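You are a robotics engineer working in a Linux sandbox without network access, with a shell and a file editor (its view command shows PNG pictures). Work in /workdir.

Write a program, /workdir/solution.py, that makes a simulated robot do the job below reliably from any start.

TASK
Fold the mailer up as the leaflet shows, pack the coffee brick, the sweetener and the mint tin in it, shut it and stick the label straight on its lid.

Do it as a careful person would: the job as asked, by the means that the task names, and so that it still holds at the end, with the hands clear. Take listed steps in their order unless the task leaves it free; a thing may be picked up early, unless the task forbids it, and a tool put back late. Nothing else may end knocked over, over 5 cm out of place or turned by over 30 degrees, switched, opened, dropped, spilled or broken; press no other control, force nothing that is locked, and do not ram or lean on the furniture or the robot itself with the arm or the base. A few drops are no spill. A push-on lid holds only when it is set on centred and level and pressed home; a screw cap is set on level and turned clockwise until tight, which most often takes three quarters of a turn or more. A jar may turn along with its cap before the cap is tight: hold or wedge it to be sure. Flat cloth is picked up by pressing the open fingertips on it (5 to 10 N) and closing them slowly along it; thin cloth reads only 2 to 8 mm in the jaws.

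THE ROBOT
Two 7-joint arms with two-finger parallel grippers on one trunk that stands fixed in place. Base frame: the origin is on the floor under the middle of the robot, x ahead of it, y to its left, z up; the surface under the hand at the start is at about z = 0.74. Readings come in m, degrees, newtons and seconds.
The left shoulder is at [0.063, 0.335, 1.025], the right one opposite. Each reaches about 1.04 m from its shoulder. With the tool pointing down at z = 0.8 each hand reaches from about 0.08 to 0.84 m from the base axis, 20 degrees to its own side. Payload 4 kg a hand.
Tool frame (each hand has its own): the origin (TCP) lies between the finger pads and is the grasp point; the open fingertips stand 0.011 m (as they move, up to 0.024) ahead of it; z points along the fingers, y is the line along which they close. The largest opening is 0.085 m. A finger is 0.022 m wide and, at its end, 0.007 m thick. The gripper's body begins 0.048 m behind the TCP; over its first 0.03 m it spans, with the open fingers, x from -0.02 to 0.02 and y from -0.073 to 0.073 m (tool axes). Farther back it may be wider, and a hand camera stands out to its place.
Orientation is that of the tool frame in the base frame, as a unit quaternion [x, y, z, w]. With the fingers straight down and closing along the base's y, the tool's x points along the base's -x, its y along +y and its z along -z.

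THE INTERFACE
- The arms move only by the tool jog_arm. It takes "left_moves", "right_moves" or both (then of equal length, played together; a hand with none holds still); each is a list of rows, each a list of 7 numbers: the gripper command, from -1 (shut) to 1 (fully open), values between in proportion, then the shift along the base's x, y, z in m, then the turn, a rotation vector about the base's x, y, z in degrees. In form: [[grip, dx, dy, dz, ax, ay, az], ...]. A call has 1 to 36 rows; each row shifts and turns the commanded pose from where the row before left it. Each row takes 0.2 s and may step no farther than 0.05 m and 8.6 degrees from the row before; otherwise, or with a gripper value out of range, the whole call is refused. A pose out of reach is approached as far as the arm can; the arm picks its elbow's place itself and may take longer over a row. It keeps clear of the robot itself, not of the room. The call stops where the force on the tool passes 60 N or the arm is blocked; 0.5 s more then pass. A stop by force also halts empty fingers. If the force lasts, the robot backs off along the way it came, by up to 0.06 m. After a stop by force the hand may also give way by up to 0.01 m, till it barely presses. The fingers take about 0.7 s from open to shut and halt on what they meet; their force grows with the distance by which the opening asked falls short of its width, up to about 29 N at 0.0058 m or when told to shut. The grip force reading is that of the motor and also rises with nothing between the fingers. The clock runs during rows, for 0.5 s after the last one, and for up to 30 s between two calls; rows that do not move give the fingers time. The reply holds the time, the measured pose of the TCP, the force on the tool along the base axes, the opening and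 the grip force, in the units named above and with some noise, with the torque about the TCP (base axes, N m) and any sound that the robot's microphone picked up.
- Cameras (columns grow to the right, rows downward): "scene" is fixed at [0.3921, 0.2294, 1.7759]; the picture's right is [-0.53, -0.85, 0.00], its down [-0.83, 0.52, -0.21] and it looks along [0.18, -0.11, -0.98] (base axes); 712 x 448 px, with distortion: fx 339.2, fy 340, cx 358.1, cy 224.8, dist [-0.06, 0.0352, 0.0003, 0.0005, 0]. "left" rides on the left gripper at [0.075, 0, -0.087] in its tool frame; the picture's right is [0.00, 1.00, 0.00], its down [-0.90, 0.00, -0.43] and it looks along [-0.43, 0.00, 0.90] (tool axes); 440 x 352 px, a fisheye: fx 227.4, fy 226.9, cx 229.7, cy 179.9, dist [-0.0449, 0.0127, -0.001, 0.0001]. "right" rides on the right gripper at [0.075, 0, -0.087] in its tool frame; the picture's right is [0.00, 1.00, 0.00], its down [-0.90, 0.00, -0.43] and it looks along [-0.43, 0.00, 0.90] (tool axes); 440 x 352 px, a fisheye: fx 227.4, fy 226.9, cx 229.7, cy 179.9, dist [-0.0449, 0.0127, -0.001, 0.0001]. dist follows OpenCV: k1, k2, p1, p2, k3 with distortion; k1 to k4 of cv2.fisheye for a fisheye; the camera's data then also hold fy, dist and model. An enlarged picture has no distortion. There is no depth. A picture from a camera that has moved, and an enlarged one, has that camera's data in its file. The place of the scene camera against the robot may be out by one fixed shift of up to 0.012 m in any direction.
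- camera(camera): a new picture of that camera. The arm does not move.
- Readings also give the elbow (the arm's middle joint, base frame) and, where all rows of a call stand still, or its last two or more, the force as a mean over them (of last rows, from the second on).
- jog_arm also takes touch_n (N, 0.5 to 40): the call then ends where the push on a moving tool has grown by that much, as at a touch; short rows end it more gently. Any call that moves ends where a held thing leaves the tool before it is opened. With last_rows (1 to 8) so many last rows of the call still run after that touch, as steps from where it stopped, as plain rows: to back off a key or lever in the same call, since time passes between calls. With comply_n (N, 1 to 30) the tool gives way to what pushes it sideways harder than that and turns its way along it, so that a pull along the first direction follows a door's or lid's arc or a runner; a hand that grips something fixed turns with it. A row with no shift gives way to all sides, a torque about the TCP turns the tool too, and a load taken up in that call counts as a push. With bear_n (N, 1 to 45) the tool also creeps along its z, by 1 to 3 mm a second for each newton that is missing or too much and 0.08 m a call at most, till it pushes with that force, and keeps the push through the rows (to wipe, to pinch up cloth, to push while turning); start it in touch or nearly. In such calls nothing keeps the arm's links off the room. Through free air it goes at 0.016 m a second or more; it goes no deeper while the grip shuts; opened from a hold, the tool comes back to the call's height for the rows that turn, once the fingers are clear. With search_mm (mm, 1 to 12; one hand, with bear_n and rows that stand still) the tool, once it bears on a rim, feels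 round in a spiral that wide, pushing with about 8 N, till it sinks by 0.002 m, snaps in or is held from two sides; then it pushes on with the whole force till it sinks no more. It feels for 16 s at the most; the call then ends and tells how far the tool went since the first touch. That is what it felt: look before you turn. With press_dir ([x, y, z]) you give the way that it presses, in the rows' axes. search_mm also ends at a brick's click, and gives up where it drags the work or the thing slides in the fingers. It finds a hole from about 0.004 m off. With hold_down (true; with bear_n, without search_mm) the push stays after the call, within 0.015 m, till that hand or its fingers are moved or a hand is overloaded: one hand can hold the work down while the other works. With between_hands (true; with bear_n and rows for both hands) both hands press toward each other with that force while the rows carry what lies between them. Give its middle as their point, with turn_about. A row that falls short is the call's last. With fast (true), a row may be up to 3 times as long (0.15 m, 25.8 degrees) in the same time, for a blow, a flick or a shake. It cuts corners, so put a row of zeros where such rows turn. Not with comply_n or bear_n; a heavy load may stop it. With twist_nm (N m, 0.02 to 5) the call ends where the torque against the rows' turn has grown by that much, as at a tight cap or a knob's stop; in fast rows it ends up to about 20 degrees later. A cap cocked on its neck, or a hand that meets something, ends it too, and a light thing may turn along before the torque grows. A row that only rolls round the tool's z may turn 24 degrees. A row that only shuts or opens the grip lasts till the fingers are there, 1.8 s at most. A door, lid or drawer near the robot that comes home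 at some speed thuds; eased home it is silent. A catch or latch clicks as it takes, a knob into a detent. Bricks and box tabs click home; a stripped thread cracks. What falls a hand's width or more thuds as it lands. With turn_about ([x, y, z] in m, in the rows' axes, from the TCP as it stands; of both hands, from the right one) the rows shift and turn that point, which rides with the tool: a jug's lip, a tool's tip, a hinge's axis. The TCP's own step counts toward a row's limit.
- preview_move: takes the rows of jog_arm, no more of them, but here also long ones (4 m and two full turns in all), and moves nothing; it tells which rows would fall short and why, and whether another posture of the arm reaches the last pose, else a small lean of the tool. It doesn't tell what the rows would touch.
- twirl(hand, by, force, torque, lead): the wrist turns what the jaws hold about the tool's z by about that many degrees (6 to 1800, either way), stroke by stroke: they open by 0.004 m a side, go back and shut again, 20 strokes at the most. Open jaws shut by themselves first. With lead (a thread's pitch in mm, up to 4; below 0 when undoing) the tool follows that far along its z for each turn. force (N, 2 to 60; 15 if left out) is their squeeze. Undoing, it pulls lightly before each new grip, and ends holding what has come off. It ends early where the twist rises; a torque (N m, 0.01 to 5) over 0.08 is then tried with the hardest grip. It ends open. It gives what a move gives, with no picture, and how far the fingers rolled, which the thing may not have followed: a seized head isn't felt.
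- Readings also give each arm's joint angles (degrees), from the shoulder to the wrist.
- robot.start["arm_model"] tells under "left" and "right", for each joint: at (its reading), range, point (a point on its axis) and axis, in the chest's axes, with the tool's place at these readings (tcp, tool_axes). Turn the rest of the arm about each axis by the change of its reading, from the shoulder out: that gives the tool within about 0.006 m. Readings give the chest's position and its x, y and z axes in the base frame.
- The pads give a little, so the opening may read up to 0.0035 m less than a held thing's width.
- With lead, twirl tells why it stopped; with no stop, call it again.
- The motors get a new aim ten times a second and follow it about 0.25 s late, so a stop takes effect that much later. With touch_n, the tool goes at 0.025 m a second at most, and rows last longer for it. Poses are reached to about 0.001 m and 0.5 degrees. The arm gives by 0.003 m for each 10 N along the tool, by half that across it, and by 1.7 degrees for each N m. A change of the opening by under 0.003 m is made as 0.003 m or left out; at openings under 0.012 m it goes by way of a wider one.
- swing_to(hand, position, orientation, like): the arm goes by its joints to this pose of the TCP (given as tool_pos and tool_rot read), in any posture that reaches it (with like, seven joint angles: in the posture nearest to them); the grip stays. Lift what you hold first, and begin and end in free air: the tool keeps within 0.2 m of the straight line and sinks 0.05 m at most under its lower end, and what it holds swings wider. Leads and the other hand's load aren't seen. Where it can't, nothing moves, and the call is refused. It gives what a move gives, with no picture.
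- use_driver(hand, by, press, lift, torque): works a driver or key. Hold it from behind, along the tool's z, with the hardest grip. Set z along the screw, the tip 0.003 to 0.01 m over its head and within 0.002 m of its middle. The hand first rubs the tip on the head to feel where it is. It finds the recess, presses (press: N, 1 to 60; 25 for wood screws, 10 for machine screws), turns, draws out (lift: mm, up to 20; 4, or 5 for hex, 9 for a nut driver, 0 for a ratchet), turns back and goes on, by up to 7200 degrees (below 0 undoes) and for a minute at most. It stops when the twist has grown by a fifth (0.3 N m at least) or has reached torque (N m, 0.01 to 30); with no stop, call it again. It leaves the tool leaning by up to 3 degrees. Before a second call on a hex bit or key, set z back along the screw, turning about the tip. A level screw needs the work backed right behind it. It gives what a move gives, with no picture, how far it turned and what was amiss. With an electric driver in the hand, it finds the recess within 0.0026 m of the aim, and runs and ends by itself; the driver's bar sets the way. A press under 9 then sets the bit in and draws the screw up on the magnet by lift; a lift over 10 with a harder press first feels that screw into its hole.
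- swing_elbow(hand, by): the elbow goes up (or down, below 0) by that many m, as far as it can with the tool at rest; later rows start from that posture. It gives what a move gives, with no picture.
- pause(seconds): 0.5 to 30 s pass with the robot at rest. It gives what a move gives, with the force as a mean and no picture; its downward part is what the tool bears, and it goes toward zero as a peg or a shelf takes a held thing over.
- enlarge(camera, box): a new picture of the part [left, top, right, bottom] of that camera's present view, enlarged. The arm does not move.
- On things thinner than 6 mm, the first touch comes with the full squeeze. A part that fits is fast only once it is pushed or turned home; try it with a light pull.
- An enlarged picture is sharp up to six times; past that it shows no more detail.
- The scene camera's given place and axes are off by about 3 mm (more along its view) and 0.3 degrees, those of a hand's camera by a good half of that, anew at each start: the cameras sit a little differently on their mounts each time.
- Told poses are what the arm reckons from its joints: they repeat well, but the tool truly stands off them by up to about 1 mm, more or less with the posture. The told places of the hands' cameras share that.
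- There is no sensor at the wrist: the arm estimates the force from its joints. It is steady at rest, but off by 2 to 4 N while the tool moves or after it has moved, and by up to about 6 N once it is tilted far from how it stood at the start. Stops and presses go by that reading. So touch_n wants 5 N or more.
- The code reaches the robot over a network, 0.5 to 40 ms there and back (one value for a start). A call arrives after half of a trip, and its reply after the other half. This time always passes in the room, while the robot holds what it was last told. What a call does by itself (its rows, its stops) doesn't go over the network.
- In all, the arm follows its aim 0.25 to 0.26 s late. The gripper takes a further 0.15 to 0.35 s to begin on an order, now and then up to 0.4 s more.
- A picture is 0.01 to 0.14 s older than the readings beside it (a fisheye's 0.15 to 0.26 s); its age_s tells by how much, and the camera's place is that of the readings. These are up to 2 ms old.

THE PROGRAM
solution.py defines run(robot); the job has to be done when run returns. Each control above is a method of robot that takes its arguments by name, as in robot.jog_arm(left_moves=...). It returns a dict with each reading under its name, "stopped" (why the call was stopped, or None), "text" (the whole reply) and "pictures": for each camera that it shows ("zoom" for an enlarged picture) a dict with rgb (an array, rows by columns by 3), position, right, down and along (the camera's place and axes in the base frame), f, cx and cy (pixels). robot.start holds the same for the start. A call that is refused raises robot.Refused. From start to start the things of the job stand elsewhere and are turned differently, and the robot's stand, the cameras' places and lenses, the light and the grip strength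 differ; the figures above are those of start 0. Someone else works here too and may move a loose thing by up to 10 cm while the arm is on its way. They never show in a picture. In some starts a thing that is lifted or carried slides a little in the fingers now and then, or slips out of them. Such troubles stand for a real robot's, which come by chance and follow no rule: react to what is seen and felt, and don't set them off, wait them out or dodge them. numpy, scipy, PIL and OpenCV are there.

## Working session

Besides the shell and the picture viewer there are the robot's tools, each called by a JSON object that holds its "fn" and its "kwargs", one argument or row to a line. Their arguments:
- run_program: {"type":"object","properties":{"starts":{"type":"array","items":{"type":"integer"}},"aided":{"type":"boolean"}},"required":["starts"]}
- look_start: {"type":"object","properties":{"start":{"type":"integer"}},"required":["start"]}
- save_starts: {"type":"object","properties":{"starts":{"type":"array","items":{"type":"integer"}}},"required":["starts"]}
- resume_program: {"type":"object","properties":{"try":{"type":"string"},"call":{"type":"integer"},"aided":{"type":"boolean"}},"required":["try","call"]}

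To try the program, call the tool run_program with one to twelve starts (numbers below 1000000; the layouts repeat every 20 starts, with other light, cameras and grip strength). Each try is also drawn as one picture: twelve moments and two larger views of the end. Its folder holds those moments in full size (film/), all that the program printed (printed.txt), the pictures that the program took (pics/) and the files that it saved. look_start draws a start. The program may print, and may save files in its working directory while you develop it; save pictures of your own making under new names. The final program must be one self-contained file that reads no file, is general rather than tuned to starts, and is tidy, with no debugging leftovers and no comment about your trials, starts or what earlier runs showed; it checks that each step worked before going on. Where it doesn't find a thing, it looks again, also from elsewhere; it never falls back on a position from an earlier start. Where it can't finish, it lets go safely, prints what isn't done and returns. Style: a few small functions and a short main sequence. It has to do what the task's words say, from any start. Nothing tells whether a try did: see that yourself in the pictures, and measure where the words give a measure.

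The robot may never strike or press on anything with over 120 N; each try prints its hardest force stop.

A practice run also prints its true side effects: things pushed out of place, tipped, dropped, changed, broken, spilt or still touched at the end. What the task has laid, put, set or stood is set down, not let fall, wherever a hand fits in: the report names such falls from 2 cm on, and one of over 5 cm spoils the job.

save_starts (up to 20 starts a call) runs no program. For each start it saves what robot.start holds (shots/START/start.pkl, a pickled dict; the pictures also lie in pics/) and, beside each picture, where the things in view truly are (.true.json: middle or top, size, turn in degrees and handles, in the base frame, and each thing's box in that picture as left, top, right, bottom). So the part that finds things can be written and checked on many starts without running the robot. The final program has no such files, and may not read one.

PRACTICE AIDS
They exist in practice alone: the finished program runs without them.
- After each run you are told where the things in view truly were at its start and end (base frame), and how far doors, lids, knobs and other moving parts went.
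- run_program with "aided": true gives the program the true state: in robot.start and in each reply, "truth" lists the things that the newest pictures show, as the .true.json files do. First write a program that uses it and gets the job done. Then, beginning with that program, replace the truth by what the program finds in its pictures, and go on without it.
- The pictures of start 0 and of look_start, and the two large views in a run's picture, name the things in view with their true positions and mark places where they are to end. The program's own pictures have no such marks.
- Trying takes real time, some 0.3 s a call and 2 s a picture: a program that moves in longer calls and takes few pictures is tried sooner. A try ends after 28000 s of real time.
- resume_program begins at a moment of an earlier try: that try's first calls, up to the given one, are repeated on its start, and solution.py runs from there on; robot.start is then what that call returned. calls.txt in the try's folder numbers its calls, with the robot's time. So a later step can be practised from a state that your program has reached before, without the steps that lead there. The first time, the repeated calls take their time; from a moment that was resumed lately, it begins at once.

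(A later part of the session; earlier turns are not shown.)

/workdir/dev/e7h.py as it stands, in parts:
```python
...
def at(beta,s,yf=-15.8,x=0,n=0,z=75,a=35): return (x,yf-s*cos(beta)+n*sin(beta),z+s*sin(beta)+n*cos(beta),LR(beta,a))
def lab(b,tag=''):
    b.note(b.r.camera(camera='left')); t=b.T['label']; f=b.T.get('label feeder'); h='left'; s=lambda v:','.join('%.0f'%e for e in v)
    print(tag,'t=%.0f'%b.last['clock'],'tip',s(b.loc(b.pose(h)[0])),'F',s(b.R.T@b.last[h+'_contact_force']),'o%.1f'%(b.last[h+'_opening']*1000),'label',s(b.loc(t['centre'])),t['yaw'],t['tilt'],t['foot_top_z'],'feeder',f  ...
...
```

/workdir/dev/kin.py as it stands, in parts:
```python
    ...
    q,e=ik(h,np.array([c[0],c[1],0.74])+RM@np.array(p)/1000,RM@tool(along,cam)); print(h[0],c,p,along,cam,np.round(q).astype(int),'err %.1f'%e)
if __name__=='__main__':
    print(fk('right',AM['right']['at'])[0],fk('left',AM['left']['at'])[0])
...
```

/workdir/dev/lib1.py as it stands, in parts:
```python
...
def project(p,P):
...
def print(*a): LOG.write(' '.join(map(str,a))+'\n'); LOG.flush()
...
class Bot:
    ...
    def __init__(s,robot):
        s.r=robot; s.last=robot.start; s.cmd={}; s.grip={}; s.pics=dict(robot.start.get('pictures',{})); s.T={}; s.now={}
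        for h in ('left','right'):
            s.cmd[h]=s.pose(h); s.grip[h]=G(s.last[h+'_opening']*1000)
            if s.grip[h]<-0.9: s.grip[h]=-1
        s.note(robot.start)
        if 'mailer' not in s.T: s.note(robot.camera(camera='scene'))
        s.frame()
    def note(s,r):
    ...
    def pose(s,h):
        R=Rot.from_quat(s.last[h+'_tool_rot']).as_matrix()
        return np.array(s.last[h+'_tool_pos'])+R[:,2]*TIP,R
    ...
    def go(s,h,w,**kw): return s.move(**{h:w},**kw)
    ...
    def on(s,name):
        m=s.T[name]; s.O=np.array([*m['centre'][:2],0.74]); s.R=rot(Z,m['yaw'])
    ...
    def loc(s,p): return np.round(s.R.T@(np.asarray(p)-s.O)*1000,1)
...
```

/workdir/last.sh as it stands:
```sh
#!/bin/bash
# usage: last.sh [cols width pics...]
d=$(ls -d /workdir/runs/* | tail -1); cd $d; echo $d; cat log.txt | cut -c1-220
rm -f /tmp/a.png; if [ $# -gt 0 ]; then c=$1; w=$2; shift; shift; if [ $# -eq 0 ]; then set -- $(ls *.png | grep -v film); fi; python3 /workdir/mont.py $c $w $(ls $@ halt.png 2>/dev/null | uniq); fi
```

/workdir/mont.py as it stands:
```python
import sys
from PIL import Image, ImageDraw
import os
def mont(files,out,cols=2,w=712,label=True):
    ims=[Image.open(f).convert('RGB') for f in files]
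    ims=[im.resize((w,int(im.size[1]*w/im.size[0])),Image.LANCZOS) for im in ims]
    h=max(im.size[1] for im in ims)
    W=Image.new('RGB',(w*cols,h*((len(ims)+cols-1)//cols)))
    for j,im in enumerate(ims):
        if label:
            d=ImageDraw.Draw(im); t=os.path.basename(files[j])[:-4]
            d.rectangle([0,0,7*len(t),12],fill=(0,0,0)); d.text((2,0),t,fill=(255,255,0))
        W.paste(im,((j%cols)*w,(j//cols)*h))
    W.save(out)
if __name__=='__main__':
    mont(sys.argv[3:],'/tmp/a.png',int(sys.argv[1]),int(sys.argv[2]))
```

{"fn": "run_program", "kwargs": {
  "starts": [3,10,2,16],
  "aided": true
}}

```text
start 3: the program ran to its end; ended at 42 s after 16 calls; force stops 0; side effects: parcel label feed is still touched; parcel label is still touched; picture: runs/077_start3/film.png
truly, at the start (base frame, m): mailer middle [0.381, 0.104, 0.741], turned -130.0 degrees; coffee brick middle [0.311, 0.345, 0.751], turned 108.0 degrees; mailer inside top [0.384, 0.102, 0.743], turned -130.0 degrees; sweetener middle [0.412, 0.373, 0.75], turned -45.0 degrees; mint tin middle [0.686, 0.294, 0.75], turned -86.0 degrees; label middle [0.481, -0.273, 0.815], turned -75.0 degrees; mailer right back ear middle [0.374, -0.059, 0.741], turned to 0.0 degrees (shut 90.0, open 0.0); mailer right outer wall middle [0.292, -0.001, 0.741], turned to 0.0 degrees (shut 90.0, open 0.0); mailer left inner wall middle [0.518, 0.268, 0.741], turned to 0.0 degrees (shut 90.0, open 0.0); mailer right wall top middle [0.268, -0.03, 0.741], turned to 0.0 degrees (shut 90.0, open 0.0); mailer back wall middle [0.458, 0.039, 0.741], turned to -0.0 degrees (shut 90.0, open 0.0); mailer right lid wing middle [0.459, -0.116, 0.741], turned to 0.0 degrees (shut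 90.0, open 0.0); mailer left wall top middle [0.494, 0.239, 0.741], turned to 0.0 degrees (shut 90.0, open 0.0); mailer right inner wall middle [0.244, -0.059, 0.741], turned to 0.0 degrees (shut 90.0, open 0.0); mailer left front ear middle [0.388, 0.268, 0.741], turned to -0.0 degrees (shut 90.0, open 0.0); mailer lid middle [0.534, -0.025, 0.741], turned to -0.0 degrees (shut 90.0, open 0.0)
truly, at the end (base frame, m): mailer middle [0.381, 0.104, 0.741], turned -130.0 degrees; coffee brick middle [0.311, 0.345, 0.751], turned 108.0 degrees; mailer inside top [0.384, 0.102, 0.743], turned -130.0 degrees; sweetener middle [0.412, 0.373, 0.75], turned -45.0 degrees; mint tin middle [0.686, 0.294, 0.75], turned -86.0 degrees; label middle [0.482, -0.273, 0.82], turned -75.0 degrees; label feeder middle [0.516, -0.264, 0.777], turned -75.0 degrees; mailer right lid wing middle [0.459, -0.116, 0.741], turned to 0.0 degrees (shut 90.0, open 0.0); pod tier middle [0.56, -0.45, 0.755], turned -90.0 degrees; green coffee capsule middle [0.43, -0.42, 0.762], turned -23.0 degrees; purple coffee capsule middle [0.345, -0.42, 0.762], turned -90.0 degrees; mailer right back ear middle [0.374, -0.059, 0.741], turned to 0.0 degrees (shut 90.0, open 0.0); mailer tuck flap middle [0.608, -0.086, 0.741], turned to -0.0 degrees (shut 90.0, open 0.0); mailer lid middle [0.534, -0.025, 0.741], turned to -0.0 degrees (shut 90.0, open 0.0); purple coffee capsule middle [0.43, -0.505, 0.762], turned 4.0 degrees; mailer right inner wall middle [0.244, -0.059, 0.741], turned to 0.0 degrees (shut 90.0, open 0.0)
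truly, parts that move: mailer right back ear turns from 90 (shut) to 0 (open) degrees: 0 at the start, 0 to 0 on the way, 0 at the end; mailer right outer wall turns from 90 (shut) to 0 (open) degrees: 0 at the start, 0 to 0 on the way, 0 at the end; mailer left inner wall turns from 90 (shut) to 0 (open) degrees: 0 at the start, 0 to 0 on the way, 0 at the end; mailer right wall top turns from 90 (shut) to 0 (open) degrees: 0 at the start, 0 to 0 on the way, 0 at the end; mailer back wall turns from 90 (shut) to 0 (open) degrees: -0 at the start, -0 to -0 on the way, -0 at the end; mailer right lid wing turns from 90 (shut) to 0 (open) degrees: 0 at the start, 0 to 0 on the way, 0 at the end; mailer left wall top turns from 90 (shut) to 0 (open) degrees: 0 at the start, 0 to 0 on the way, 0 at the end; mailer right inner wall turns from 90 (shut) to 0 (open) degrees: 0 at the start, 0 to 0 on the way, 0 at the end

start 10: the program crashed; ended at 14 s after 4 calls; force stops 0; side effects: parcel label feed is still touched; picture: runs/077_start10/film.png
truly, at the start (base frame, m): mailer middle [0.392, -0.036, 0.741], turned -110.0 degrees; coffee brick middle [0.385, 0.29, 0.751], turned 59.0 degrees; mailer inside top [0.396, -0.037, 0.743], turned -110.0 degrees; sweetener middle [0.285, 0.239, 0.75], turned -110.0 degrees; mint tin middle [0.595, 0.134, 0.75], turned -101.0 degrees; label middle [0.574, -0.349, 0.815], turned -76.0 degrees; mailer right lid wing middle [0.54, -0.217, 0.741], turned to 0.0 degrees (shut 90.0, open 0.0); mailer right back ear middle [0.44, -0.192, 0.741], turned to 0.0 degrees (shut 90.0, open 0.0); label feeder middle [0.608, -0.34, 0.777], turned -76.0 degrees; mailer lid middle [0.58, -0.106, 0.741], turned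 to -0.0 degrees (shut 90.0, open 0.0); mailer back wall middle [0.487, -0.071, 0.741], turned to -0.0 degrees (shut 90.0, open 0.0); mailer left inner wall middle [0.466, 0.164, 0.741], turned to 0.0 degrees (shut 90.0, open 0.0); mailer left wall top middle [0.453, 0.129, 0.741], turned to 0.0 degrees (shut 90.0, open 0.0); mailer right outer wall middle [0.344, -0.165, 0.741], turned to 0.0 degrees (shut 90.0, open 0.0); mailer left outer wall middle [0.44, 0.094, 0.741], turned to 0.0 degrees (shut 90.0, open 0.0); mailer right wall top middle [0.331, -0.201, 0.741], turned to 0.0 degrees (shut 90.0, open 0.0)
truly, at the end (base frame, m): mailer middle [0.392, -0.036, 0.741], turned -110.0 degrees; coffee brick middle [0.385, 0.29, 0.751], turned 59.0 degrees; mailer inside top [0.396, -0.037, 0.743], turned -110.0 degrees; sweetener middle [0.285, 0.239, 0.75], turned -110.0 degrees; mint tin middle [0.595, 0.134, 0.75], turned -101.0 degrees; label middle [0.574, -0.349, 0.815], turned -76.0 degrees; label feeder middle [0.608, -0.34, 0.777], turned -76.0 degrees; mailer right lid wing middle [0.54, -0.217, 0.741], turned to 0.0 degrees (shut 90.0, open 0.0); pod tier middle [0.56, -0.55, 0.755], turned -90.0 degrees; mailer tuck flap middle [0.67, -0.139, 0.741], turned to -0.0 degrees (shut 90.0, open 0.0); green coffee capsule middle [0.43, -0.52, 0.762], turned -23.0 degrees; mailer right back ear middle [0.44, -0.192, 0.741], turned to 0.0 degrees (shut 90.0, open 0.0); mailer lid middle [0.58, -0.106, 0.741], turned to -0.0 degrees (shut 90.0, open 0.0); mailer left inner wall middle [0.466, 0.164, 0.741], turned to 0.0 degrees (shut 90.0, open 0.0); mailer left wall top middle [0.453, 0.129, 0.741], turned to 0.0 degrees (shut 90.0, open 0.0); mailer left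 outer wall middle [0.44, 0.094, 0.741], turned to 0.0 degrees (shut 90.0, open 0.0)
truly, parts that move: mailer right lid wing turns from 90 (shut) to 0 (open) degrees: 0 at the start, 0 to 0 on the way, 0 at the end; mailer right back ear turns from 90 (shut) to 0 (open) degrees: 0 at the start, 0 to 0 on the way, 0 at the end; mailer lid turns from 90 (shut) to 0 (open) degrees: -0 at the start, -0 to -0 on the way, -0 at the end; mailer back wall turns from 90 (shut) to 0 (open) degrees: -0 at the start, -0 to -0 on the way, -0 at the end; mailer left inner wall turns from 90 (shut) to 0 (open) degrees: 0 at the start, 0 to 0 on the way, 0 at the end; mailer left wall top turns from 90 (shut) to 0 (open) degrees: 0 at the start, 0 to 0 on the way, 0 at the end; mailer right outer wall turns from 90 (shut) to 0 (open) degrees: 0 at the start, 0 to 0 on the way, 0 at the end; mailer left outer wall turns from 90 (shut) to 0 (open) degrees: 0 at the start, 0 to 0 on the way, 0 at the end
Traceback (most recent call last):
  File "solution.py", line 136, in run
    try: main(Bot(robot))
         ~~~~^^^^^^^^^^^^
  File "solution.py", line 276, in main
    b.swing(h,(-90,-100,180),LR(30,35),24,like=[40,45,0,110,20,-50,50])
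    ~~~~~~~^^^^^^^^^^^^^^^^^^^^^^^^^^^^^^^^^^^^^^^^^^^^^^^^^^^^^^^^^^^^
  File "solution.py", line 124, in swing
    r=s.note(s.r.swing_to(hand=h,position=list(map(float,t)),orientation=list(map(float,Rot.from_matrix(R).as_quat())),like=like or [float(j1),40,j3,85,0,55,float(j7)]))
             ~~~~~~~~~~~~^^^^^^^^^^^^^^^^^^^^^^^^^^^^^^^^^^^^^^^^^^^^^^^^^^^^^^^^^^^^^^^^^^^^^^^^^^^^^^^^^^^^^^^^^^^^^^^^^^^^^^^^^^^^^^^^^^^^^^^^^^^^^^^^^^^^^^^^^^^^^^^
Refused: it found no way there; nothing moved

start 2: the program ran to its end; ended at 33 s after 13 calls; force stops 0; side effects: parcel label feed is still touched; parcel label is still touched; picture: runs/077_start2/film.png
truly, at the start (base frame, m): mailer middle [0.445, -0.063, 0.741], turned -80.0 degrees; coffee brick middle [0.381, 0.233, 0.751], turned -73.0 degrees; mailer inside top [0.449, -0.063, 0.743], turned -80.0 degrees; sweetener middle [0.478, 0.256, 0.75], turned 18.0 degrees; mint tin middle [0.58, 0.189, 0.75], turned -108.0 degrees; label middle [0.611, -0.319, 0.815], turned -100.0 degrees; mailer right outer wall middle [0.469, -0.199, 0.741], turned to 0.0 degrees (shut 90.0, open 0.0); mailer right wall top middle [0.476, -0.236, 0.741], turned to 0.0 degrees (shut 90.0, open 0.0); mailer right back ear middle [0.566, -0.174, 0.741], turned to 0.0 degrees (shut 90.0, open 0.0); mailer right inner wall middle [0.483, -0.273, 0.741], turned to 0.0 degrees (shut 90.0, open 0.0); mailer right front ear middle [0.37, -0.209, 0.741], turned to -0.0 degrees (shut 90.0, open 0.0); label feeder middle [0.646, -0.325, 0.777], turned -100.0 degrees; mailer left back ear middle [0.52, 0.082, 0.741], turned to 0.0 degrees (shut 90.0, open 0.0); mailer left inner wall middle [0.407, 0.146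, 0.741], turned to 0.0 degrees (shut 90.0, open 0.0); mailer back wall middle [0.544, -0.045, 0.741], turned to -0.0 degrees (shut 90.0, open 0.0); mailer left lid wing middle [0.622, 0.089, 0.741], turned to 0.0 degrees (shut 90.0, open 0.0)
truly, at the end (base frame, m): mailer middle [0.445, -0.063, 0.741], turned -80.0 degrees; coffee brick middle [0.381, 0.233, 0.751], turned -73.0 degrees; mailer inside top [0.449, -0.063, 0.743], turned -80.0 degrees; sweetener middle [0.478, 0.256, 0.75], turned 18.0 degrees; mint tin middle [0.58, 0.189, 0.75], turned -108.0 degrees; label middle [0.597, -0.308, 0.868], turned -104.0 degrees; label feeder middle [0.646, -0.325, 0.777], turned -100.0 degrees; mailer right inner wall middle [0.483, -0.273, 0.741], turned to 0.0 degrees (shut 90.0, open 0.0); mailer right wall top middle [0.476, -0.236, 0.741], turned to 0.0 degrees (shut 90.0, open 0.0); mailer right back ear middle [0.566, -0.174, 0.741], turned to 0.0 degrees (shut 90.0, open 0.0); mailer right outer wall middle [0.469, -0.199, 0.741], turned to 0.0 degrees (shut 90.0, open 0.0); pod tier middle [0.66, -0.55, 0.755], turned -90.0 degrees; mailer right lid wing middle [0.664, -0.144, 0.741], turned to 0.0 degrees (shut 90.0, open 0.0); green coffee capsule middle [0.53, -0.52, 0.762], turned -23.0 degrees; mailer right front ear middle [0.37, -0.209, 0.741], turned to -0.0 degrees (shut 90.0, open 0.0); mailer back wall middle [0.544, -0.045, 0.741], turned to -0.0 degrees (shut 90.0, open 0.0)
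truly, parts that move: mailer right outer wall turns from 90 (shut) to 0 (open) degrees: 0 at the start, 0 to 0 on the way, 0 at the end; mailer right wall top turns from 90 (shut) to 0 (open) degrees: 0 at the start, 0 to 0 on the way, 0 at the end; mailer right back ear turns from 90 (shut) to 0 (open) degrees: 0 at the start, 0 to 0 on the way, 0 at the end; mailer right inner wall turns from 90 (shut) to 0 (open) degrees: 0 at the start, 0 to 0 on the way, 0 at the end; mailer right front ear turns from 90 (shut) to 0 (open) degrees: -0 at the start, -0 to -0 on the way, -0 at the end; mailer left back ear turns from 90 (shut) to 0 (open) degrees: 0 at the start, 0 to 0 on the way, 0 at the end; mailer left inner wall turns from 90 (shut) to 0 (open) degrees: 0 at the start, 0 to 0 on the way, 0 at the end; mailer back wall turns from 90 (shut) to 0 (open) degrees: -0 at the start, -0 to -0 on the way, -0 at the end

start 16: the program ran to its end; ended at 33 s after 12 calls; force stops 0; side effects: parcel label feed is still touched; picture: runs/077_start16/film.png
truly, at the start (base frame, m): mailer middle [0.464, 0.007, 0.741], turned -60.0 degrees; coffee brick middle [0.39, 0.365, 0.751], turned -96.0 degrees; mailer inside top [0.468, 0.009, 0.743], turned -60.0 degrees; sweetener middle [0.755, 0.311, 0.75], turned -25.0 degrees; mint tin middle [0.549, 0.313, 0.75], turned -108.0 degrees; label middle [0.605, -0.298, 0.815], turned -92.0 degrees; mailer left lid wing middle [0.579, 0.21, 0.741], turned to 0.0 degrees (shut 90.0, open 0.0); mailer left back ear middle [0.485, 0.169, 0.741], turned to 0.0 degrees (shut 90.0, open 0.0); mailer right front ear middle [0.443, -0.156, 0.741], turned to -0.0 degrees (shut 90.0, open 0.0); mailer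 right outer wall middle [0.533, -0.113, 0.741], turned to 0.0 degrees (shut 90.0, open 0.0); mailer front wall middle [0.377, -0.044, 0.741], turned to 0.0 degrees (shut 90.0, open 0.0); mailer right wall top middle [0.552, -0.146, 0.741], turned to 0.0 degrees (shut 90.0, open 0.0); mailer left inner wall middle [0.357, 0.191, 0.741], turned to 0.0 degrees (shut 90.0, open 0.0); mailer right inner wall middle [0.571, -0.178, 0.741], turned to 0.0 degrees (shut 90.0, open 0.0); mailer left wall top middle [0.376, 0.159, 0.741], turned to 0.0 degrees (shut 90.0, open 0.0); mailer lid middle [0.638, 0.107, 0.741], turned to -0.0 degrees (shut 90.0, open 0.0)
truly, at the end (base frame, m): mailer middle [0.464, 0.007, 0.741], turned -60.0 degrees; coffee brick middle [0.39, 0.365, 0.751], turned -96.0 degrees; mailer inside top [0.468, 0.009, 0.743], turned -60.0 degrees; sweetener middle [0.755, 0.311, 0.75], turned -25.0 degrees; mint tin middle [0.549, 0.313, 0.75], turned -108.0 degrees; label middle [0.606, -0.298, 0.815], turned -92.0 degrees; label feeder middle [0.641, -0.299, 0.777], turned -92.0 degrees; pod tier middle [0.66, -0.45, 0.755], turned -90.0 degrees; mailer right inner wall middle [0.571, -0.178, 0.741], turned to 0.0 degrees (shut 90.0, open 0.0); green coffee capsule middle [0.53, -0.42, 0.762], turned -23.0 degrees; mailer right wall top middle [0.552, -0.146, 0.741], turned to 0.0 degrees (shut 90.0, open 0.0); mailer right outer wall middle [0.533, -0.113, 0.741], turned to 0.0 degrees (shut 90.0, open 0.0); mailer right front ear middle [0.443, -0.156, 0.741], turned to -0.0 degrees (shut 90.0, open 0.0); purple coffee capsule middle [0.53, -0.505, 0.762], turned 4.0 degrees; purple coffee capsule middle [0.445, -0.42, 0.762], turned -90.0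 degrees; mailer right back ear middle [0.616, -0.056, 0.741], turned to 0.0 degrees (shut 90.0, open 0.0)
truly, parts that move: mailer left lid wing turns from 90 (shut) to 0 (open) degrees: 0 at the start, 0 to 0 on the way, 0 at the end; mailer left back ear turns from 90 (shut) to 0 (open) degrees: 0 at the start, 0 to 0 on the way, 0 at the end; mailer right front ear turns from 90 (shut) to 0 (open) degrees: -0 at the start, -0 to -0 on the way, -0 at the end; mailer right outer wall turns from 90 (shut) to 0 (open) degrees: 0 at the start, 0 to 0 on the way, 0 at the end; mailer front wall turns from 90 (shut) to 0 (open) degrees: 0 at the start, 0 to 0 on the way, 0 at the end; mailer right wall top turns from 90 (shut) to 0 (open) degrees: 0 at the start, 0 to 0 on the way, 0 at the end; mailer left inner wall turns from 90 (shut) to 0 (open) degrees: 0 at the start, 0 to 0 on the way, 0 at the end; mailer right inner wall turns from 90 (shut) to 0 (open) degrees: 0 at the start, 0 to 0 on the way, 0 at the end
```

```bash
cd /workdir; for d in $(ls -d runs/* | tail -4); do echo $d; cut -c1-130 $d/log.txt | grep -v swing; done
```

```text
runs/077_start10
runs/077_start16
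shut #7 t=28 | l -30,-30,84 e 0,0,1 F 1,2,6 o0.0 || [-299.9 -151.6] -60.0 0 
variant 30 -30 (-5, -5, 10)
0.25 [-30.7 -31.   85.7] [0.5 1.  3.2] 24.3
0.5 [-32.2 -32.3  88.5] [-0.3  0.9  1.9] 24.2
0.75 [-33.7 -33.   90.3] [-0.3  1.4  1.4] 24.2
FREE
 t=33 tip -34,-38,150 F 0,1,2 o0.0 label -0,1,75 -92.0 0 [0.814, 0.816] feeder -0,36,37
runs/077_start2
shut #7 t=28 | l -28,-31,80 e 0,0,0 F -1,2,2 o0.4 || [-223.3 -207.9] -80.0 0 
variant 15 -28 (-9, -7, 6)
0.25 [-28.  -31.2  79.6] [ 3.9  8.5 -1.6] 17.4
0.5 [-27.9 -31.2  79.6] [ 8.9 13.4 -4.3] 17.7
0.75 [-28.5 -31.9  80. ] [12.  16.9 -6.8] 18.2
1 [-36.8 -38.2  85.3] [-0.6  2.2  0.8] 17.5
FREE
 t=33 tip -36,-44,146 F -1,2,-0 o0.4 label -8,-16,128 -104.0 30 [0.84, 0.896] feeder -0,36,37
runs/077_start3
shut #7 t=34 | l -28,-30,80 e -0,1,0 F -4,-0,-1 o0.3 || [-390.    1.] -130.0 0 
variant 15 -28 (-9, -7, 6)
0.25 [-28.4 -30.1  79.7] [ 3.2  3.4 -4.1] 24.0
0.5 [-28.5 -30.1  79.8] [ 8.8  6.  -6.7] 24.0
0.75 [-28.9 -30.4  79.9] [15.8  9.5 -9.5] 24.3
1 [-31.2 -31.5  80.4] [ 19.3  10.3 -10.6] 24.9
1 [-31.8 -31.9  80.7] [16.4  8.8 -9.6] 24.3
1 [-31.9 -31.9  80.8] [16.2  8.5 -9.5] 24.4
1.3 [-33.6 -33.1  81.3] [ 17.6  10.5 -10.3] 24.7
1.3 [-34.4 -33.8  81.9] [15.   9.  -9.6] 24.9
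 t=42 tip -34,-34,82 F 15,9,-10 o0.7 label 0,1,80 -75.0 0 [0.814, 0.825] feeder 0,36,37
```

```bash
cd /workdir/runs; for r in 058 059 061 062 064 065; do echo "== $r"; sed -n '/^def main/,$p' $r*/solution.py | tail -n +3 | cut -c1-200 | tail -7; grep -v 'swing\|label' $r*/log.txt | cut -d'|' -f1,2 | cut -c1-80 | paste - - | head -9; done
```

```text
== 058
    hold(b,'right',20,62,z=80)
    b.swing(h,(-70,-110,200),LR(30,30),32,like=[40,45,0,110,20,-50,50])
    b.go(h,at(30,60,x=-25)); b.go(h,at(30,13),speed=0.04,wait=1); b.rep('in',[h])
    b.go(h,(*at(30,15),16),wait=2);  b.go(h,(*at(30,16),0),wait=3); b.rep('shut',[h]); b.zoom('z0','right',(0,-10,80),0.07); lab(b)
    b.go(h,[at(t,16) for t in (45,60)],speed=0.03,wait=1); b.rep('up',[h]); b.zoom('z1','right',(0,-10,80),0.07); lab(b)
    for i,d in enumerate((4,8,12,16,20,26,34,45,60)):
        b.go(h,at(60,16+d,-15.8+max(0,d-16)),speed=0.02,wait=2); b.zoom('z%d'%(i+2),'right',(0,0,90),0.07); b.rep('peel%d'%d,[h]); lab(b)
in #12 t=805 | l -1,-27,82 e -0,0,0 F -2,1,1 o32.4 	shut #14 t=808 | l -1,-30,83 e 0,0,-0 F -1,2,1 o0.4 
up #17 t=809 | l -1,-24,89 e 0,-0,-0 F -2,1,0 o0.4 	peel4 #22 t=811 | l -1,-24,89 e -0,2,-4 F 2,5,-4 o0.4 
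peel8 #25 t=812 | l -1,-24,89 e -0,4,-7 F 5,10,-8 o0.4 	peel12 #28 t=814 | l -1,-24,89 e -0,5,-10 F 6,13,-11 o0.4 
peel16 #31 t=815 | l -2,-25,90 e -1,7,-13 F 8,17,-13 o0.4 	peel20 #34 t=816 | l -2,-25,90 e -1,4,-16 F 6,14,-13 o0.4 
peel26 #37 t=818 | l -4,-27,95 e -3,-0,-17 F 1,6,-10 o0.4 	peel34 #40 t=820 | l -3,-27,102 e -2,-5,-17 F -2,0,-9 o1.2 
peel45 #43 t=821 | l 1,-16,128 e 2,1,0 F -1,-1,-1 o0.0 	   STOP stopped in row 1 (left hand): the held thing left the tool; the commande
peel60 #47 t=825 | l -1,-11,141 e 0,-1,0 F -1,1,1 o0.0 	
== 059
    for beta in (15,0,45,90,115):
        b.go(h,at(beta,16),speed=0.03,wait=1); b.rep('beta%d'%beta,[h])
        for d in (3,8):
            b.go(h,at(beta,16+d),speed=0.02,wait=8); b.rep(' pull%d'%d,[h])
        lab(b)
        b.go(h,at(beta,16),speed=0.03)
    b.shot('z',c=(0,0,75),half=0.1)
in #11 t=31 | l -1,-27,81 e -0,-0,-0 F -2,1,2 o32.0 	shut #13 t=34 | l -1,-30,83 e 0,-0,0 F -1,1,1 o0.4 
beta15 #14 t=35 | l -1,-31,79 e -0,-0,0 F -2,1,2 o0.4 	 pull3 #15 t=37 | l -1,-31,79 e 0,3,-1 F 1,7,2 o0.4 
 pull8 #16 t=40 | l -2,-32,80 e -1,7,-2 F 4,16,2 o0.4 	beta0 #19 t=42 | l -2,-32,75 e -1,-0,0 F -5,1,4 o0.4 
 pull3 #20 t=44 | l -2,-32,75 e -1,3,0 F -2,8,2 o0.4 	 pull8 #21 t=46 | l -2,-32,75 e -1,8,0 F 1,18,2 o0.4 
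beta45 #24 t=49 | l -2,-28,87 e -1,-1,1 F -6,-2,1 o0.4 	 pull3 #25 t=52 | l -2,-28,87 e -2,1,-2 F -3,4,-3 o0.4 
 pull8 #26 t=54 | l -3,-28,87 e -2,5,-5 F 1,11,-8 o0.4 	beta90 #29 t=58 | l -1,-17,91 e 0,-1,0 F -1,1,0 o0.4 
 pull3 #30 t=60 | l -1,-17,94 e 0,-1,-0 F -0,1,-2 o0.4 	 pull8 #31 t=62 | l -1,-17,99 e 0,-1,-0 F -1,1,-4 o0.4 
   TEXT left hand out of reach, approached as far as the arm can: row 1 (row 1: 	   STOP 
HALT #34 t=64 | l 0,-16,98 e 0,0,0 F 1,1,4 o0.4 	
== 061
    if lab(b): return
    b.go(h,(*at(60,60,x=-25),32)); grab(b,h)
    b.go(h,[at(t,16) for t in (50,75)],speed=0.03,wait=1); b.rep('beta',[h]); lab(b)
    for d in range(2,18,2):
        r=b.go(h,at(75,16+d),speed=0.02,wait=3); print(d,b.loc(b.pose(h)[0]),b.R.T@r['left_contact_force'],r['left_finger_force'],r['left_opening'],r.get('sound'))
        if d in (6,): print(r['text'])
    lab(b)
shut #4 t=41 | l 3,-30,84 e 1,-0,1 F -0,-3,2 o0.3 	beta #5 t=43 | l 2,-16,91 e 0,-0,0 F 1,-1,2 o0.3 
brisk #7 t=45 | l -0,-8,107 e -2,-13,-24 F -1,-9,-16 o0.7 	
== 062
    b.on('label')
    unhold(b,'right',130); b.sync('right'); hold(b,'right',25,20,z=80,n=38)
    grab(b,h)
    for d in (3,6,10,15,20,28):
        b.go(h,at(30,16,z=75+d),speed=0.02,wait=3); b.rep('up%d'%d,[h]); lab(b)
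        if d in(10,28): b.zoom('z%d'%d,'left',(0,0,80),0.06); b.zoom('y%d'%d,'right',(0,0,80),0.06)
    b.pause(20); b.rep('wait',[h]); lab(b)
shut #9 t=47 | l -31,-29,83 e 1,1,0 F -1,-1,1 o0.3 	up3 #10 t=49 | l -31,-28,84 e 1,1,-3 F -1,-0,-5 o0.3 
up6 #12 t=50 | l -32,-28,84 e 0,2,-5 F -0,1,-10 o0.7 	up10 #14 t=52 | l -32,-28,84 e 0,2,-9 F 3,3,-15 o0.7 
up15 #20 t=54 | l -32,-28,85 e 0,2,-13 F 4,3,-21 o1.0 	up20 #22 t=55 | l -31,-28,86 e 1,2,-17 F 7,3,-23 o1.8 
up28 #24 t=57 | l -32,-28,86 e 0,2,-25 F 11,5,-23 o1.8 	wait #30 t=78 | l -30,-30,100 e 2,-1,-11 F 4,0,-19 o4.6 
== 064
    for z in (72,66,58,50):
        b.go(h,(0,-52,z),speed=0.02,wait=3); b.rep('down',[h]); lab(b)
    b.zoom('z1','left',(0,0,80),0.06)
    b.go(h,[(0,-52,100),(-75,-38,100),(-75,-38,68)]); lab(b)
    for x in (-55,-45,-35):
        b.go(h,(x,-38,68),speed=0.02,wait=3); b.rep('side',[h]); lab(b)
    b.zoom('z2','left',(0,0,80),0.06)
shut #10 t=48 | l 2,-30,84 e -0,-0,1 F -4,-2,3 o0.3 	beta100 #12 t=51 | l 1,-13,91 e -1,-0,1 F 1,1,-1 o0.3 
pull #14 t=53 | l 2,-13,94 e -1,-1,-2 F 2,-0,-7 o0.3 	beta112 #16 t=54 | l 2,-9,94 e 0,1,4 F 0,1,4 o0.3 
pull #18 t=55 | l 2,-8,94 e -0,-1,-1 F 0,-1,0 o0.3 	   TEXT left hand out of reach, approached as far as the arm can: row 6 (row 6: 
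   STOP 	HALT #26 t=62 | l 1,-42,133 e 0,0,0 F -1,-1,1 o0.0 
== 065
    b.zoom('z1',h,(0,0,80),0.06); b.zoom('y1','left',(0,0,80),0.06)
    b.go(h,[(0,-52,100),(75,-38,100),(75,-38,68)]); lab(b)
    for x in (55,47,40,32):
        b.go(h,(x,-38,68),speed=0.02,wait=3); b.rep('side',[h]); lab(b)
    b.zoom('z2',h,(0,0,80),0.06)
    b.go(h,[(75,-38,68),(75,-38,100),(10,0,100)]); b.go(h,(10,0,70),speed=0.02,wait=3); b.rep('top',[h]); b.go(h,(10,-30,70),speed=0.02,wait=3); b.rep('rub',[h]); lab(b)
    b.go(h,(10,-30,110)); lab(b)
down #11 t=26 | r -0,-48,77 e -0,-1,5 F -0,-2,10 o0.0 	down #13 t=27 | r -0,-48,76 e -0,-1,10 F -2,-5,23 o0.0 
down #15 t=29 | r -0,-48,75 e -0,-1,17 F -2,-8,40 o0.0 	   STOP stopped in row 4 (right hand): the force on the tool passed its limit at
HALT #17 t=30 | l -20,73,82 e 9,5,34 F -2,-1,3 o0.0 	
```

```bash
cd /workdir; cat runs/077_start3/calls.txt | head -10; cat > dev/e7.py <<'EOF'
def line(b,h,tag): 
    p=b.loc(b.pose(h)[0]); print(tag,'t=%.1f'%b.last['clock'],p,b.R.T@b.last[h+'_contact_force'],'o%.2f'%(b.last[h+'_opening']*1000),b.last[h+'_finger_force']); return p
def main(b):
    b.only=('x',); h='left'; b.note(b.r.camera(camera=h)); b.on('label'); B=15; x=-28; line(b,h,'0')
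    b.go(h,at(B,14,x=x,n=3),speed=0.05)
    b.go(h,[(0,),at(B,17,x=x,n=6),at(B,20,x=x,n=12)],speed=0.03); p=line(b,h,'lift'); lab(b)
    if p[2]>86: b.go(h,(p[0],p[1]-5,p[2]+60)); lab(b); return
    b.go(h,at(B,16,x=x))
    for g in (0.1,0.25):
        b.go(h,(g,),wait=3); line(b,h,'g%s'%g)
        b.go(h,at(B,19,x=x-3,n=3),speed=0.02,wait=8); line(b,h,' pull'); b.go(h,at(B,16,x=x))
    lab(b)
EOF
cat dev/lib1.py dev/s1.py dev/e7h.py dev/e7.py > solution.py
```

```text
1 10.5 s swing_to
2 12.3 s jog_arm
3 13.8 s jog_arm
4 28.8 s swing_to
5 30.1 s jog_arm
6 32.5 s jog_arm
7 34.2 s jog_arm
8 35.1 s jog_arm
9 36.0 s jog_arm
10 37.0 s jog_arm
```

{"fn": "resume_program", "kwargs": {
  "try": "077_start3",
  "call": 6,
  "aided": true
}}

```text
start 3: the program ran to its end; ended at 36 s after 6 calls; force stops 0; side effects: parcel label feed is still touched; parcel label is still touched; picture: runs/078_start3/film.png
truly, at the start (base frame, m): mailer middle [0.381, 0.104, 0.741], turned -130.0 degrees; coffee brick middle [0.311, 0.345, 0.751], turned 108.0 degrees; mailer inside top [0.384, 0.102, 0.743], turned -130.0 degrees; sweetener middle [0.412, 0.373, 0.75], turned -45.0 degrees; mint tin middle [0.686, 0.294, 0.75], turned -86.0 degrees; label middle [0.481, -0.273, 0.815], turned -75.0 degrees; mailer right back ear middle [0.374, -0.059, 0.741], turned to 0.0 degrees (shut 90.0, open 0.0); mailer right outer wall middle [0.292, -0.001, 0.741], turned to 0.0 degrees (shut 90.0, open 0.0); mailer left inner wall middle [0.518, 0.268, 0.741], turned to 0.0 degrees (shut 90.0, open 0.0); mailer right wall top middle [0.268, -0.03, 0.741], turned to 0.0 degrees (shut 90.0, open 0.0); mailer back wall middle [0.458, 0.039, 0.741], turned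 to -0.0 degrees (shut 90.0, open 0.0); mailer right lid wing middle [0.459, -0.116, 0.741], turned to 0.0 degrees (shut 90.0, open 0.0); mailer left wall top middle [0.494, 0.239, 0.741], turned to 0.0 degrees (shut 90.0, open 0.0); mailer right inner wall middle [0.244, -0.059, 0.741], turned to 0.0 degrees (shut 90.0, open 0.0); mailer left front ear middle [0.388, 0.268, 0.741], turned to -0.0 degrees (shut 90.0, open 0.0); mailer lid middle [0.534, -0.025, 0.741], turned to -0.0 degrees (shut 90.0, open 0.0)
truly, at the end (base frame, m): mailer middle [0.381, 0.104, 0.741], turned -130.0 degrees; coffee brick middle [0.311, 0.345, 0.751], turned 108.0 degrees; mailer inside top [0.384, 0.102, 0.743], turned -130.0 degrees; sweetener middle [0.412, 0.373, 0.75], turned -45.0 degrees; mint tin middle [0.686, 0.294, 0.75], turned -86.0 degrees; label middle [0.469, -0.276, 0.876], turned -79.0 degrees; label feeder middle [0.516, -0.264, 0.777], turned -75.0 degrees; pod tier middle [0.56, -0.45, 0.755], turned -90.0 degrees; green coffee capsule middle [0.43, -0.42, 0.762], turned -23.0 degrees; mailer right lid wing middle [0.459, -0.116, 0.741], turned to 0.0 degrees (shut 90.0, open 0.0); purple coffee capsule middle [0.345, -0.42, 0.762], turned -90.0 degrees; mailer tuck flap middle [0.608, -0.086, 0.741], turned to -0.0 degrees (shut 90.0, open 0.0); mailer right back ear middle [0.374, -0.059, 0.741], turned to 0.0 degrees (shut 90.0, open 0.0); purple coffee capsule middle [0.43, -0.505, 0.762], turned 4.0 degrees; mailer lid middle [0.534, -0.025, 0.741], turned to -0.0 degrees (shut 90.0, open 0.0); green coffee capsule middle [0.345, -0.505, 0.762], turned 71.0 degrees
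truly, parts that move: mailer right back ear turns from 90 (shut) to 0 (open) degrees: 0 at the start, 0 to 0 on the way, 0 at the end; mailer right outer wall turns from 90 (shut) to 0 (open) degrees: 0 at the start, 0 to 0 on the way, 0 at the end; mailer left inner wall turns from 90 (shut) to 0 (open) degrees: 0 at the start, 0 to 0 on the way, 0 at the end; mailer right wall top turns from 90 (shut) to 0 (open) degrees: 0 at the start, 0 to 0 on the way, 0 at the end; mailer back wall turns from 90 (shut) to 0 (open) degrees: -0 at the start, -0 to -0 on the way, -0 at the end; mailer right lid wing turns from 90 (shut) to 0 (open) degrees: 0 at the start, 0 to 0 on the way, 0 at the end; mailer left wall top turns from 90 (shut) to 0 (open) degrees: 0 at the start, 0 to 0 on the way, 0 at the end; mailer right inner wall turns from 90 (shut) to 0 (open) degrees: 0 at the start, 0 to 0 on the way, 0 at the end
```

```bash
cd /workdir; ./last.sh
```

```text
/workdir/runs/078_start3
0 t=32.5 [-28.7 -31.2  78.5] [-1.9 -2.  -1.2] o23.40 0.0
lift t=35.2 [-27.9 -31.7  92.1] [-2.1 -3.1 -1.6] o0.30 24.6
 t=35 tip -28,-32,92 F -2,-3,-2 o0.3 label 0,-2,86 -75.0 12 [0.815, 0.837] feeder 0,35,37
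 t=36 tip -28,-36,153 F -2,-4,-2 o0.3 label -0,-13,136 -79.0 31 [0.847, 0.905] feeder 0,35,37
```

```bash
cd /workdir; cat > dev/ortho.py <<'EOF'
import pickle,json,glob,sys,numpy as np,cv2
src=open('/workdir/dev/lib1.py').read().split('TIP=')[0]; exec(src)
def truth(s):
    T={}
    for f in glob.glob(f'/workdir/shots/{s}/pics/*.true.json'):
        j=json.load(open(f))
        for t in (j if isinstance(j,list) else j['things']): T[t['name'] if 'capsule' not in t['name'] else t['name']+str(t['centre'])]=t
    return T
def start(s): return pickle.load(open(f'/workdir/shots/{s}/start.pkl','rb'))
def ortho(p,z=0.74,res=0.004):
    x,y=np.meshgrid(np.arange(1.1,0.1,-res),np.arange(0.62,-0.62,-res),indexing='ij')
    uv=project(p,np.stack([x,y,0*x+z],-1)).astype(np.float32)
    return cv2.remap(np.asarray(p['rgb']),uv[...,0],uv[...,1],cv2.INTER_LINEAR)
if __name__=='__main__':
    ims=[]
    for s in range(20):
        st=start(s); p=st['pictures']['scene']; o=ortho(p).copy(); T=truth(s)
        for x in (0.2,0.4,0.6,0.8): cv2.line(o,(0,int((1.1-x)/0.004)),(12,int((1.1-x)/0.004)),(255,0,0),1)
        cv2.putText(o,str(s),(14,16),0,0.6,(255,255,0),2); ims.append(o)
        print(s,np.round(p['position'],2).tolist(),round(p['f']),[(n[:9],np.round(t['centre'][:2],2).tolist()) for n,t in T.items() if 'leaflet' in n and 'mailer' in n],sorted({n.split('[')[0] for n in T if not n.startswith('mailer') and 'capsule' not in n and 'pod' not in n}-{'label','label feeder','mint tin','sweetener','coffee brick'}) if s<2 else '')
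    Image.fromarray(np.vstack([np.hstack(ims[i:i+5]) for i in range(0,20,5)])).save('/tmp/a.png')
EOF
python3 dev/ortho.py
```

```text
0 [0.39, 0.23, 1.78] 339 [] []
1 [0.34, -0.06, 1.82] 435 [] []
2 [0.35, -0.21, 1.8] 523 [] 
3 [0.27, 0.03, 1.81] 445 [] 
4 [0.26, 0.11, 1.77] 368 [] 
5 [0.3, -0.05, 1.78] 358 [] 
6 [0.24, -0.18, 2.13] 546 [] 
7 [0.37, 0.03, 1.85] 424 [] 
8 [0.19, -0.18, 1.85] 519 [] 
9 [0.06, -0.35, 2.07] 558 [] 
10 [0.22, -0.05, 2.14] 558 [] 
11 [0.33, 0.07, 1.84] 452 [] 
12 [0.18, -0.14, 2.12] 558 [] 
13 [0.21, -0.01, 1.83] 483 [] 
14 [0.36, 0.0, 1.76] 449 [] 
15 [0.21, 0.0, 1.74] 465 [] 
16 [0.16, 0.09, 1.81] 390 [] 
17 [0.34, -0.1, 1.81] 418 [] 
18 [0.33, -0.11, 1.86] 439 [] 
19 [0.19, -0.12, 1.76] 416 [] 
```

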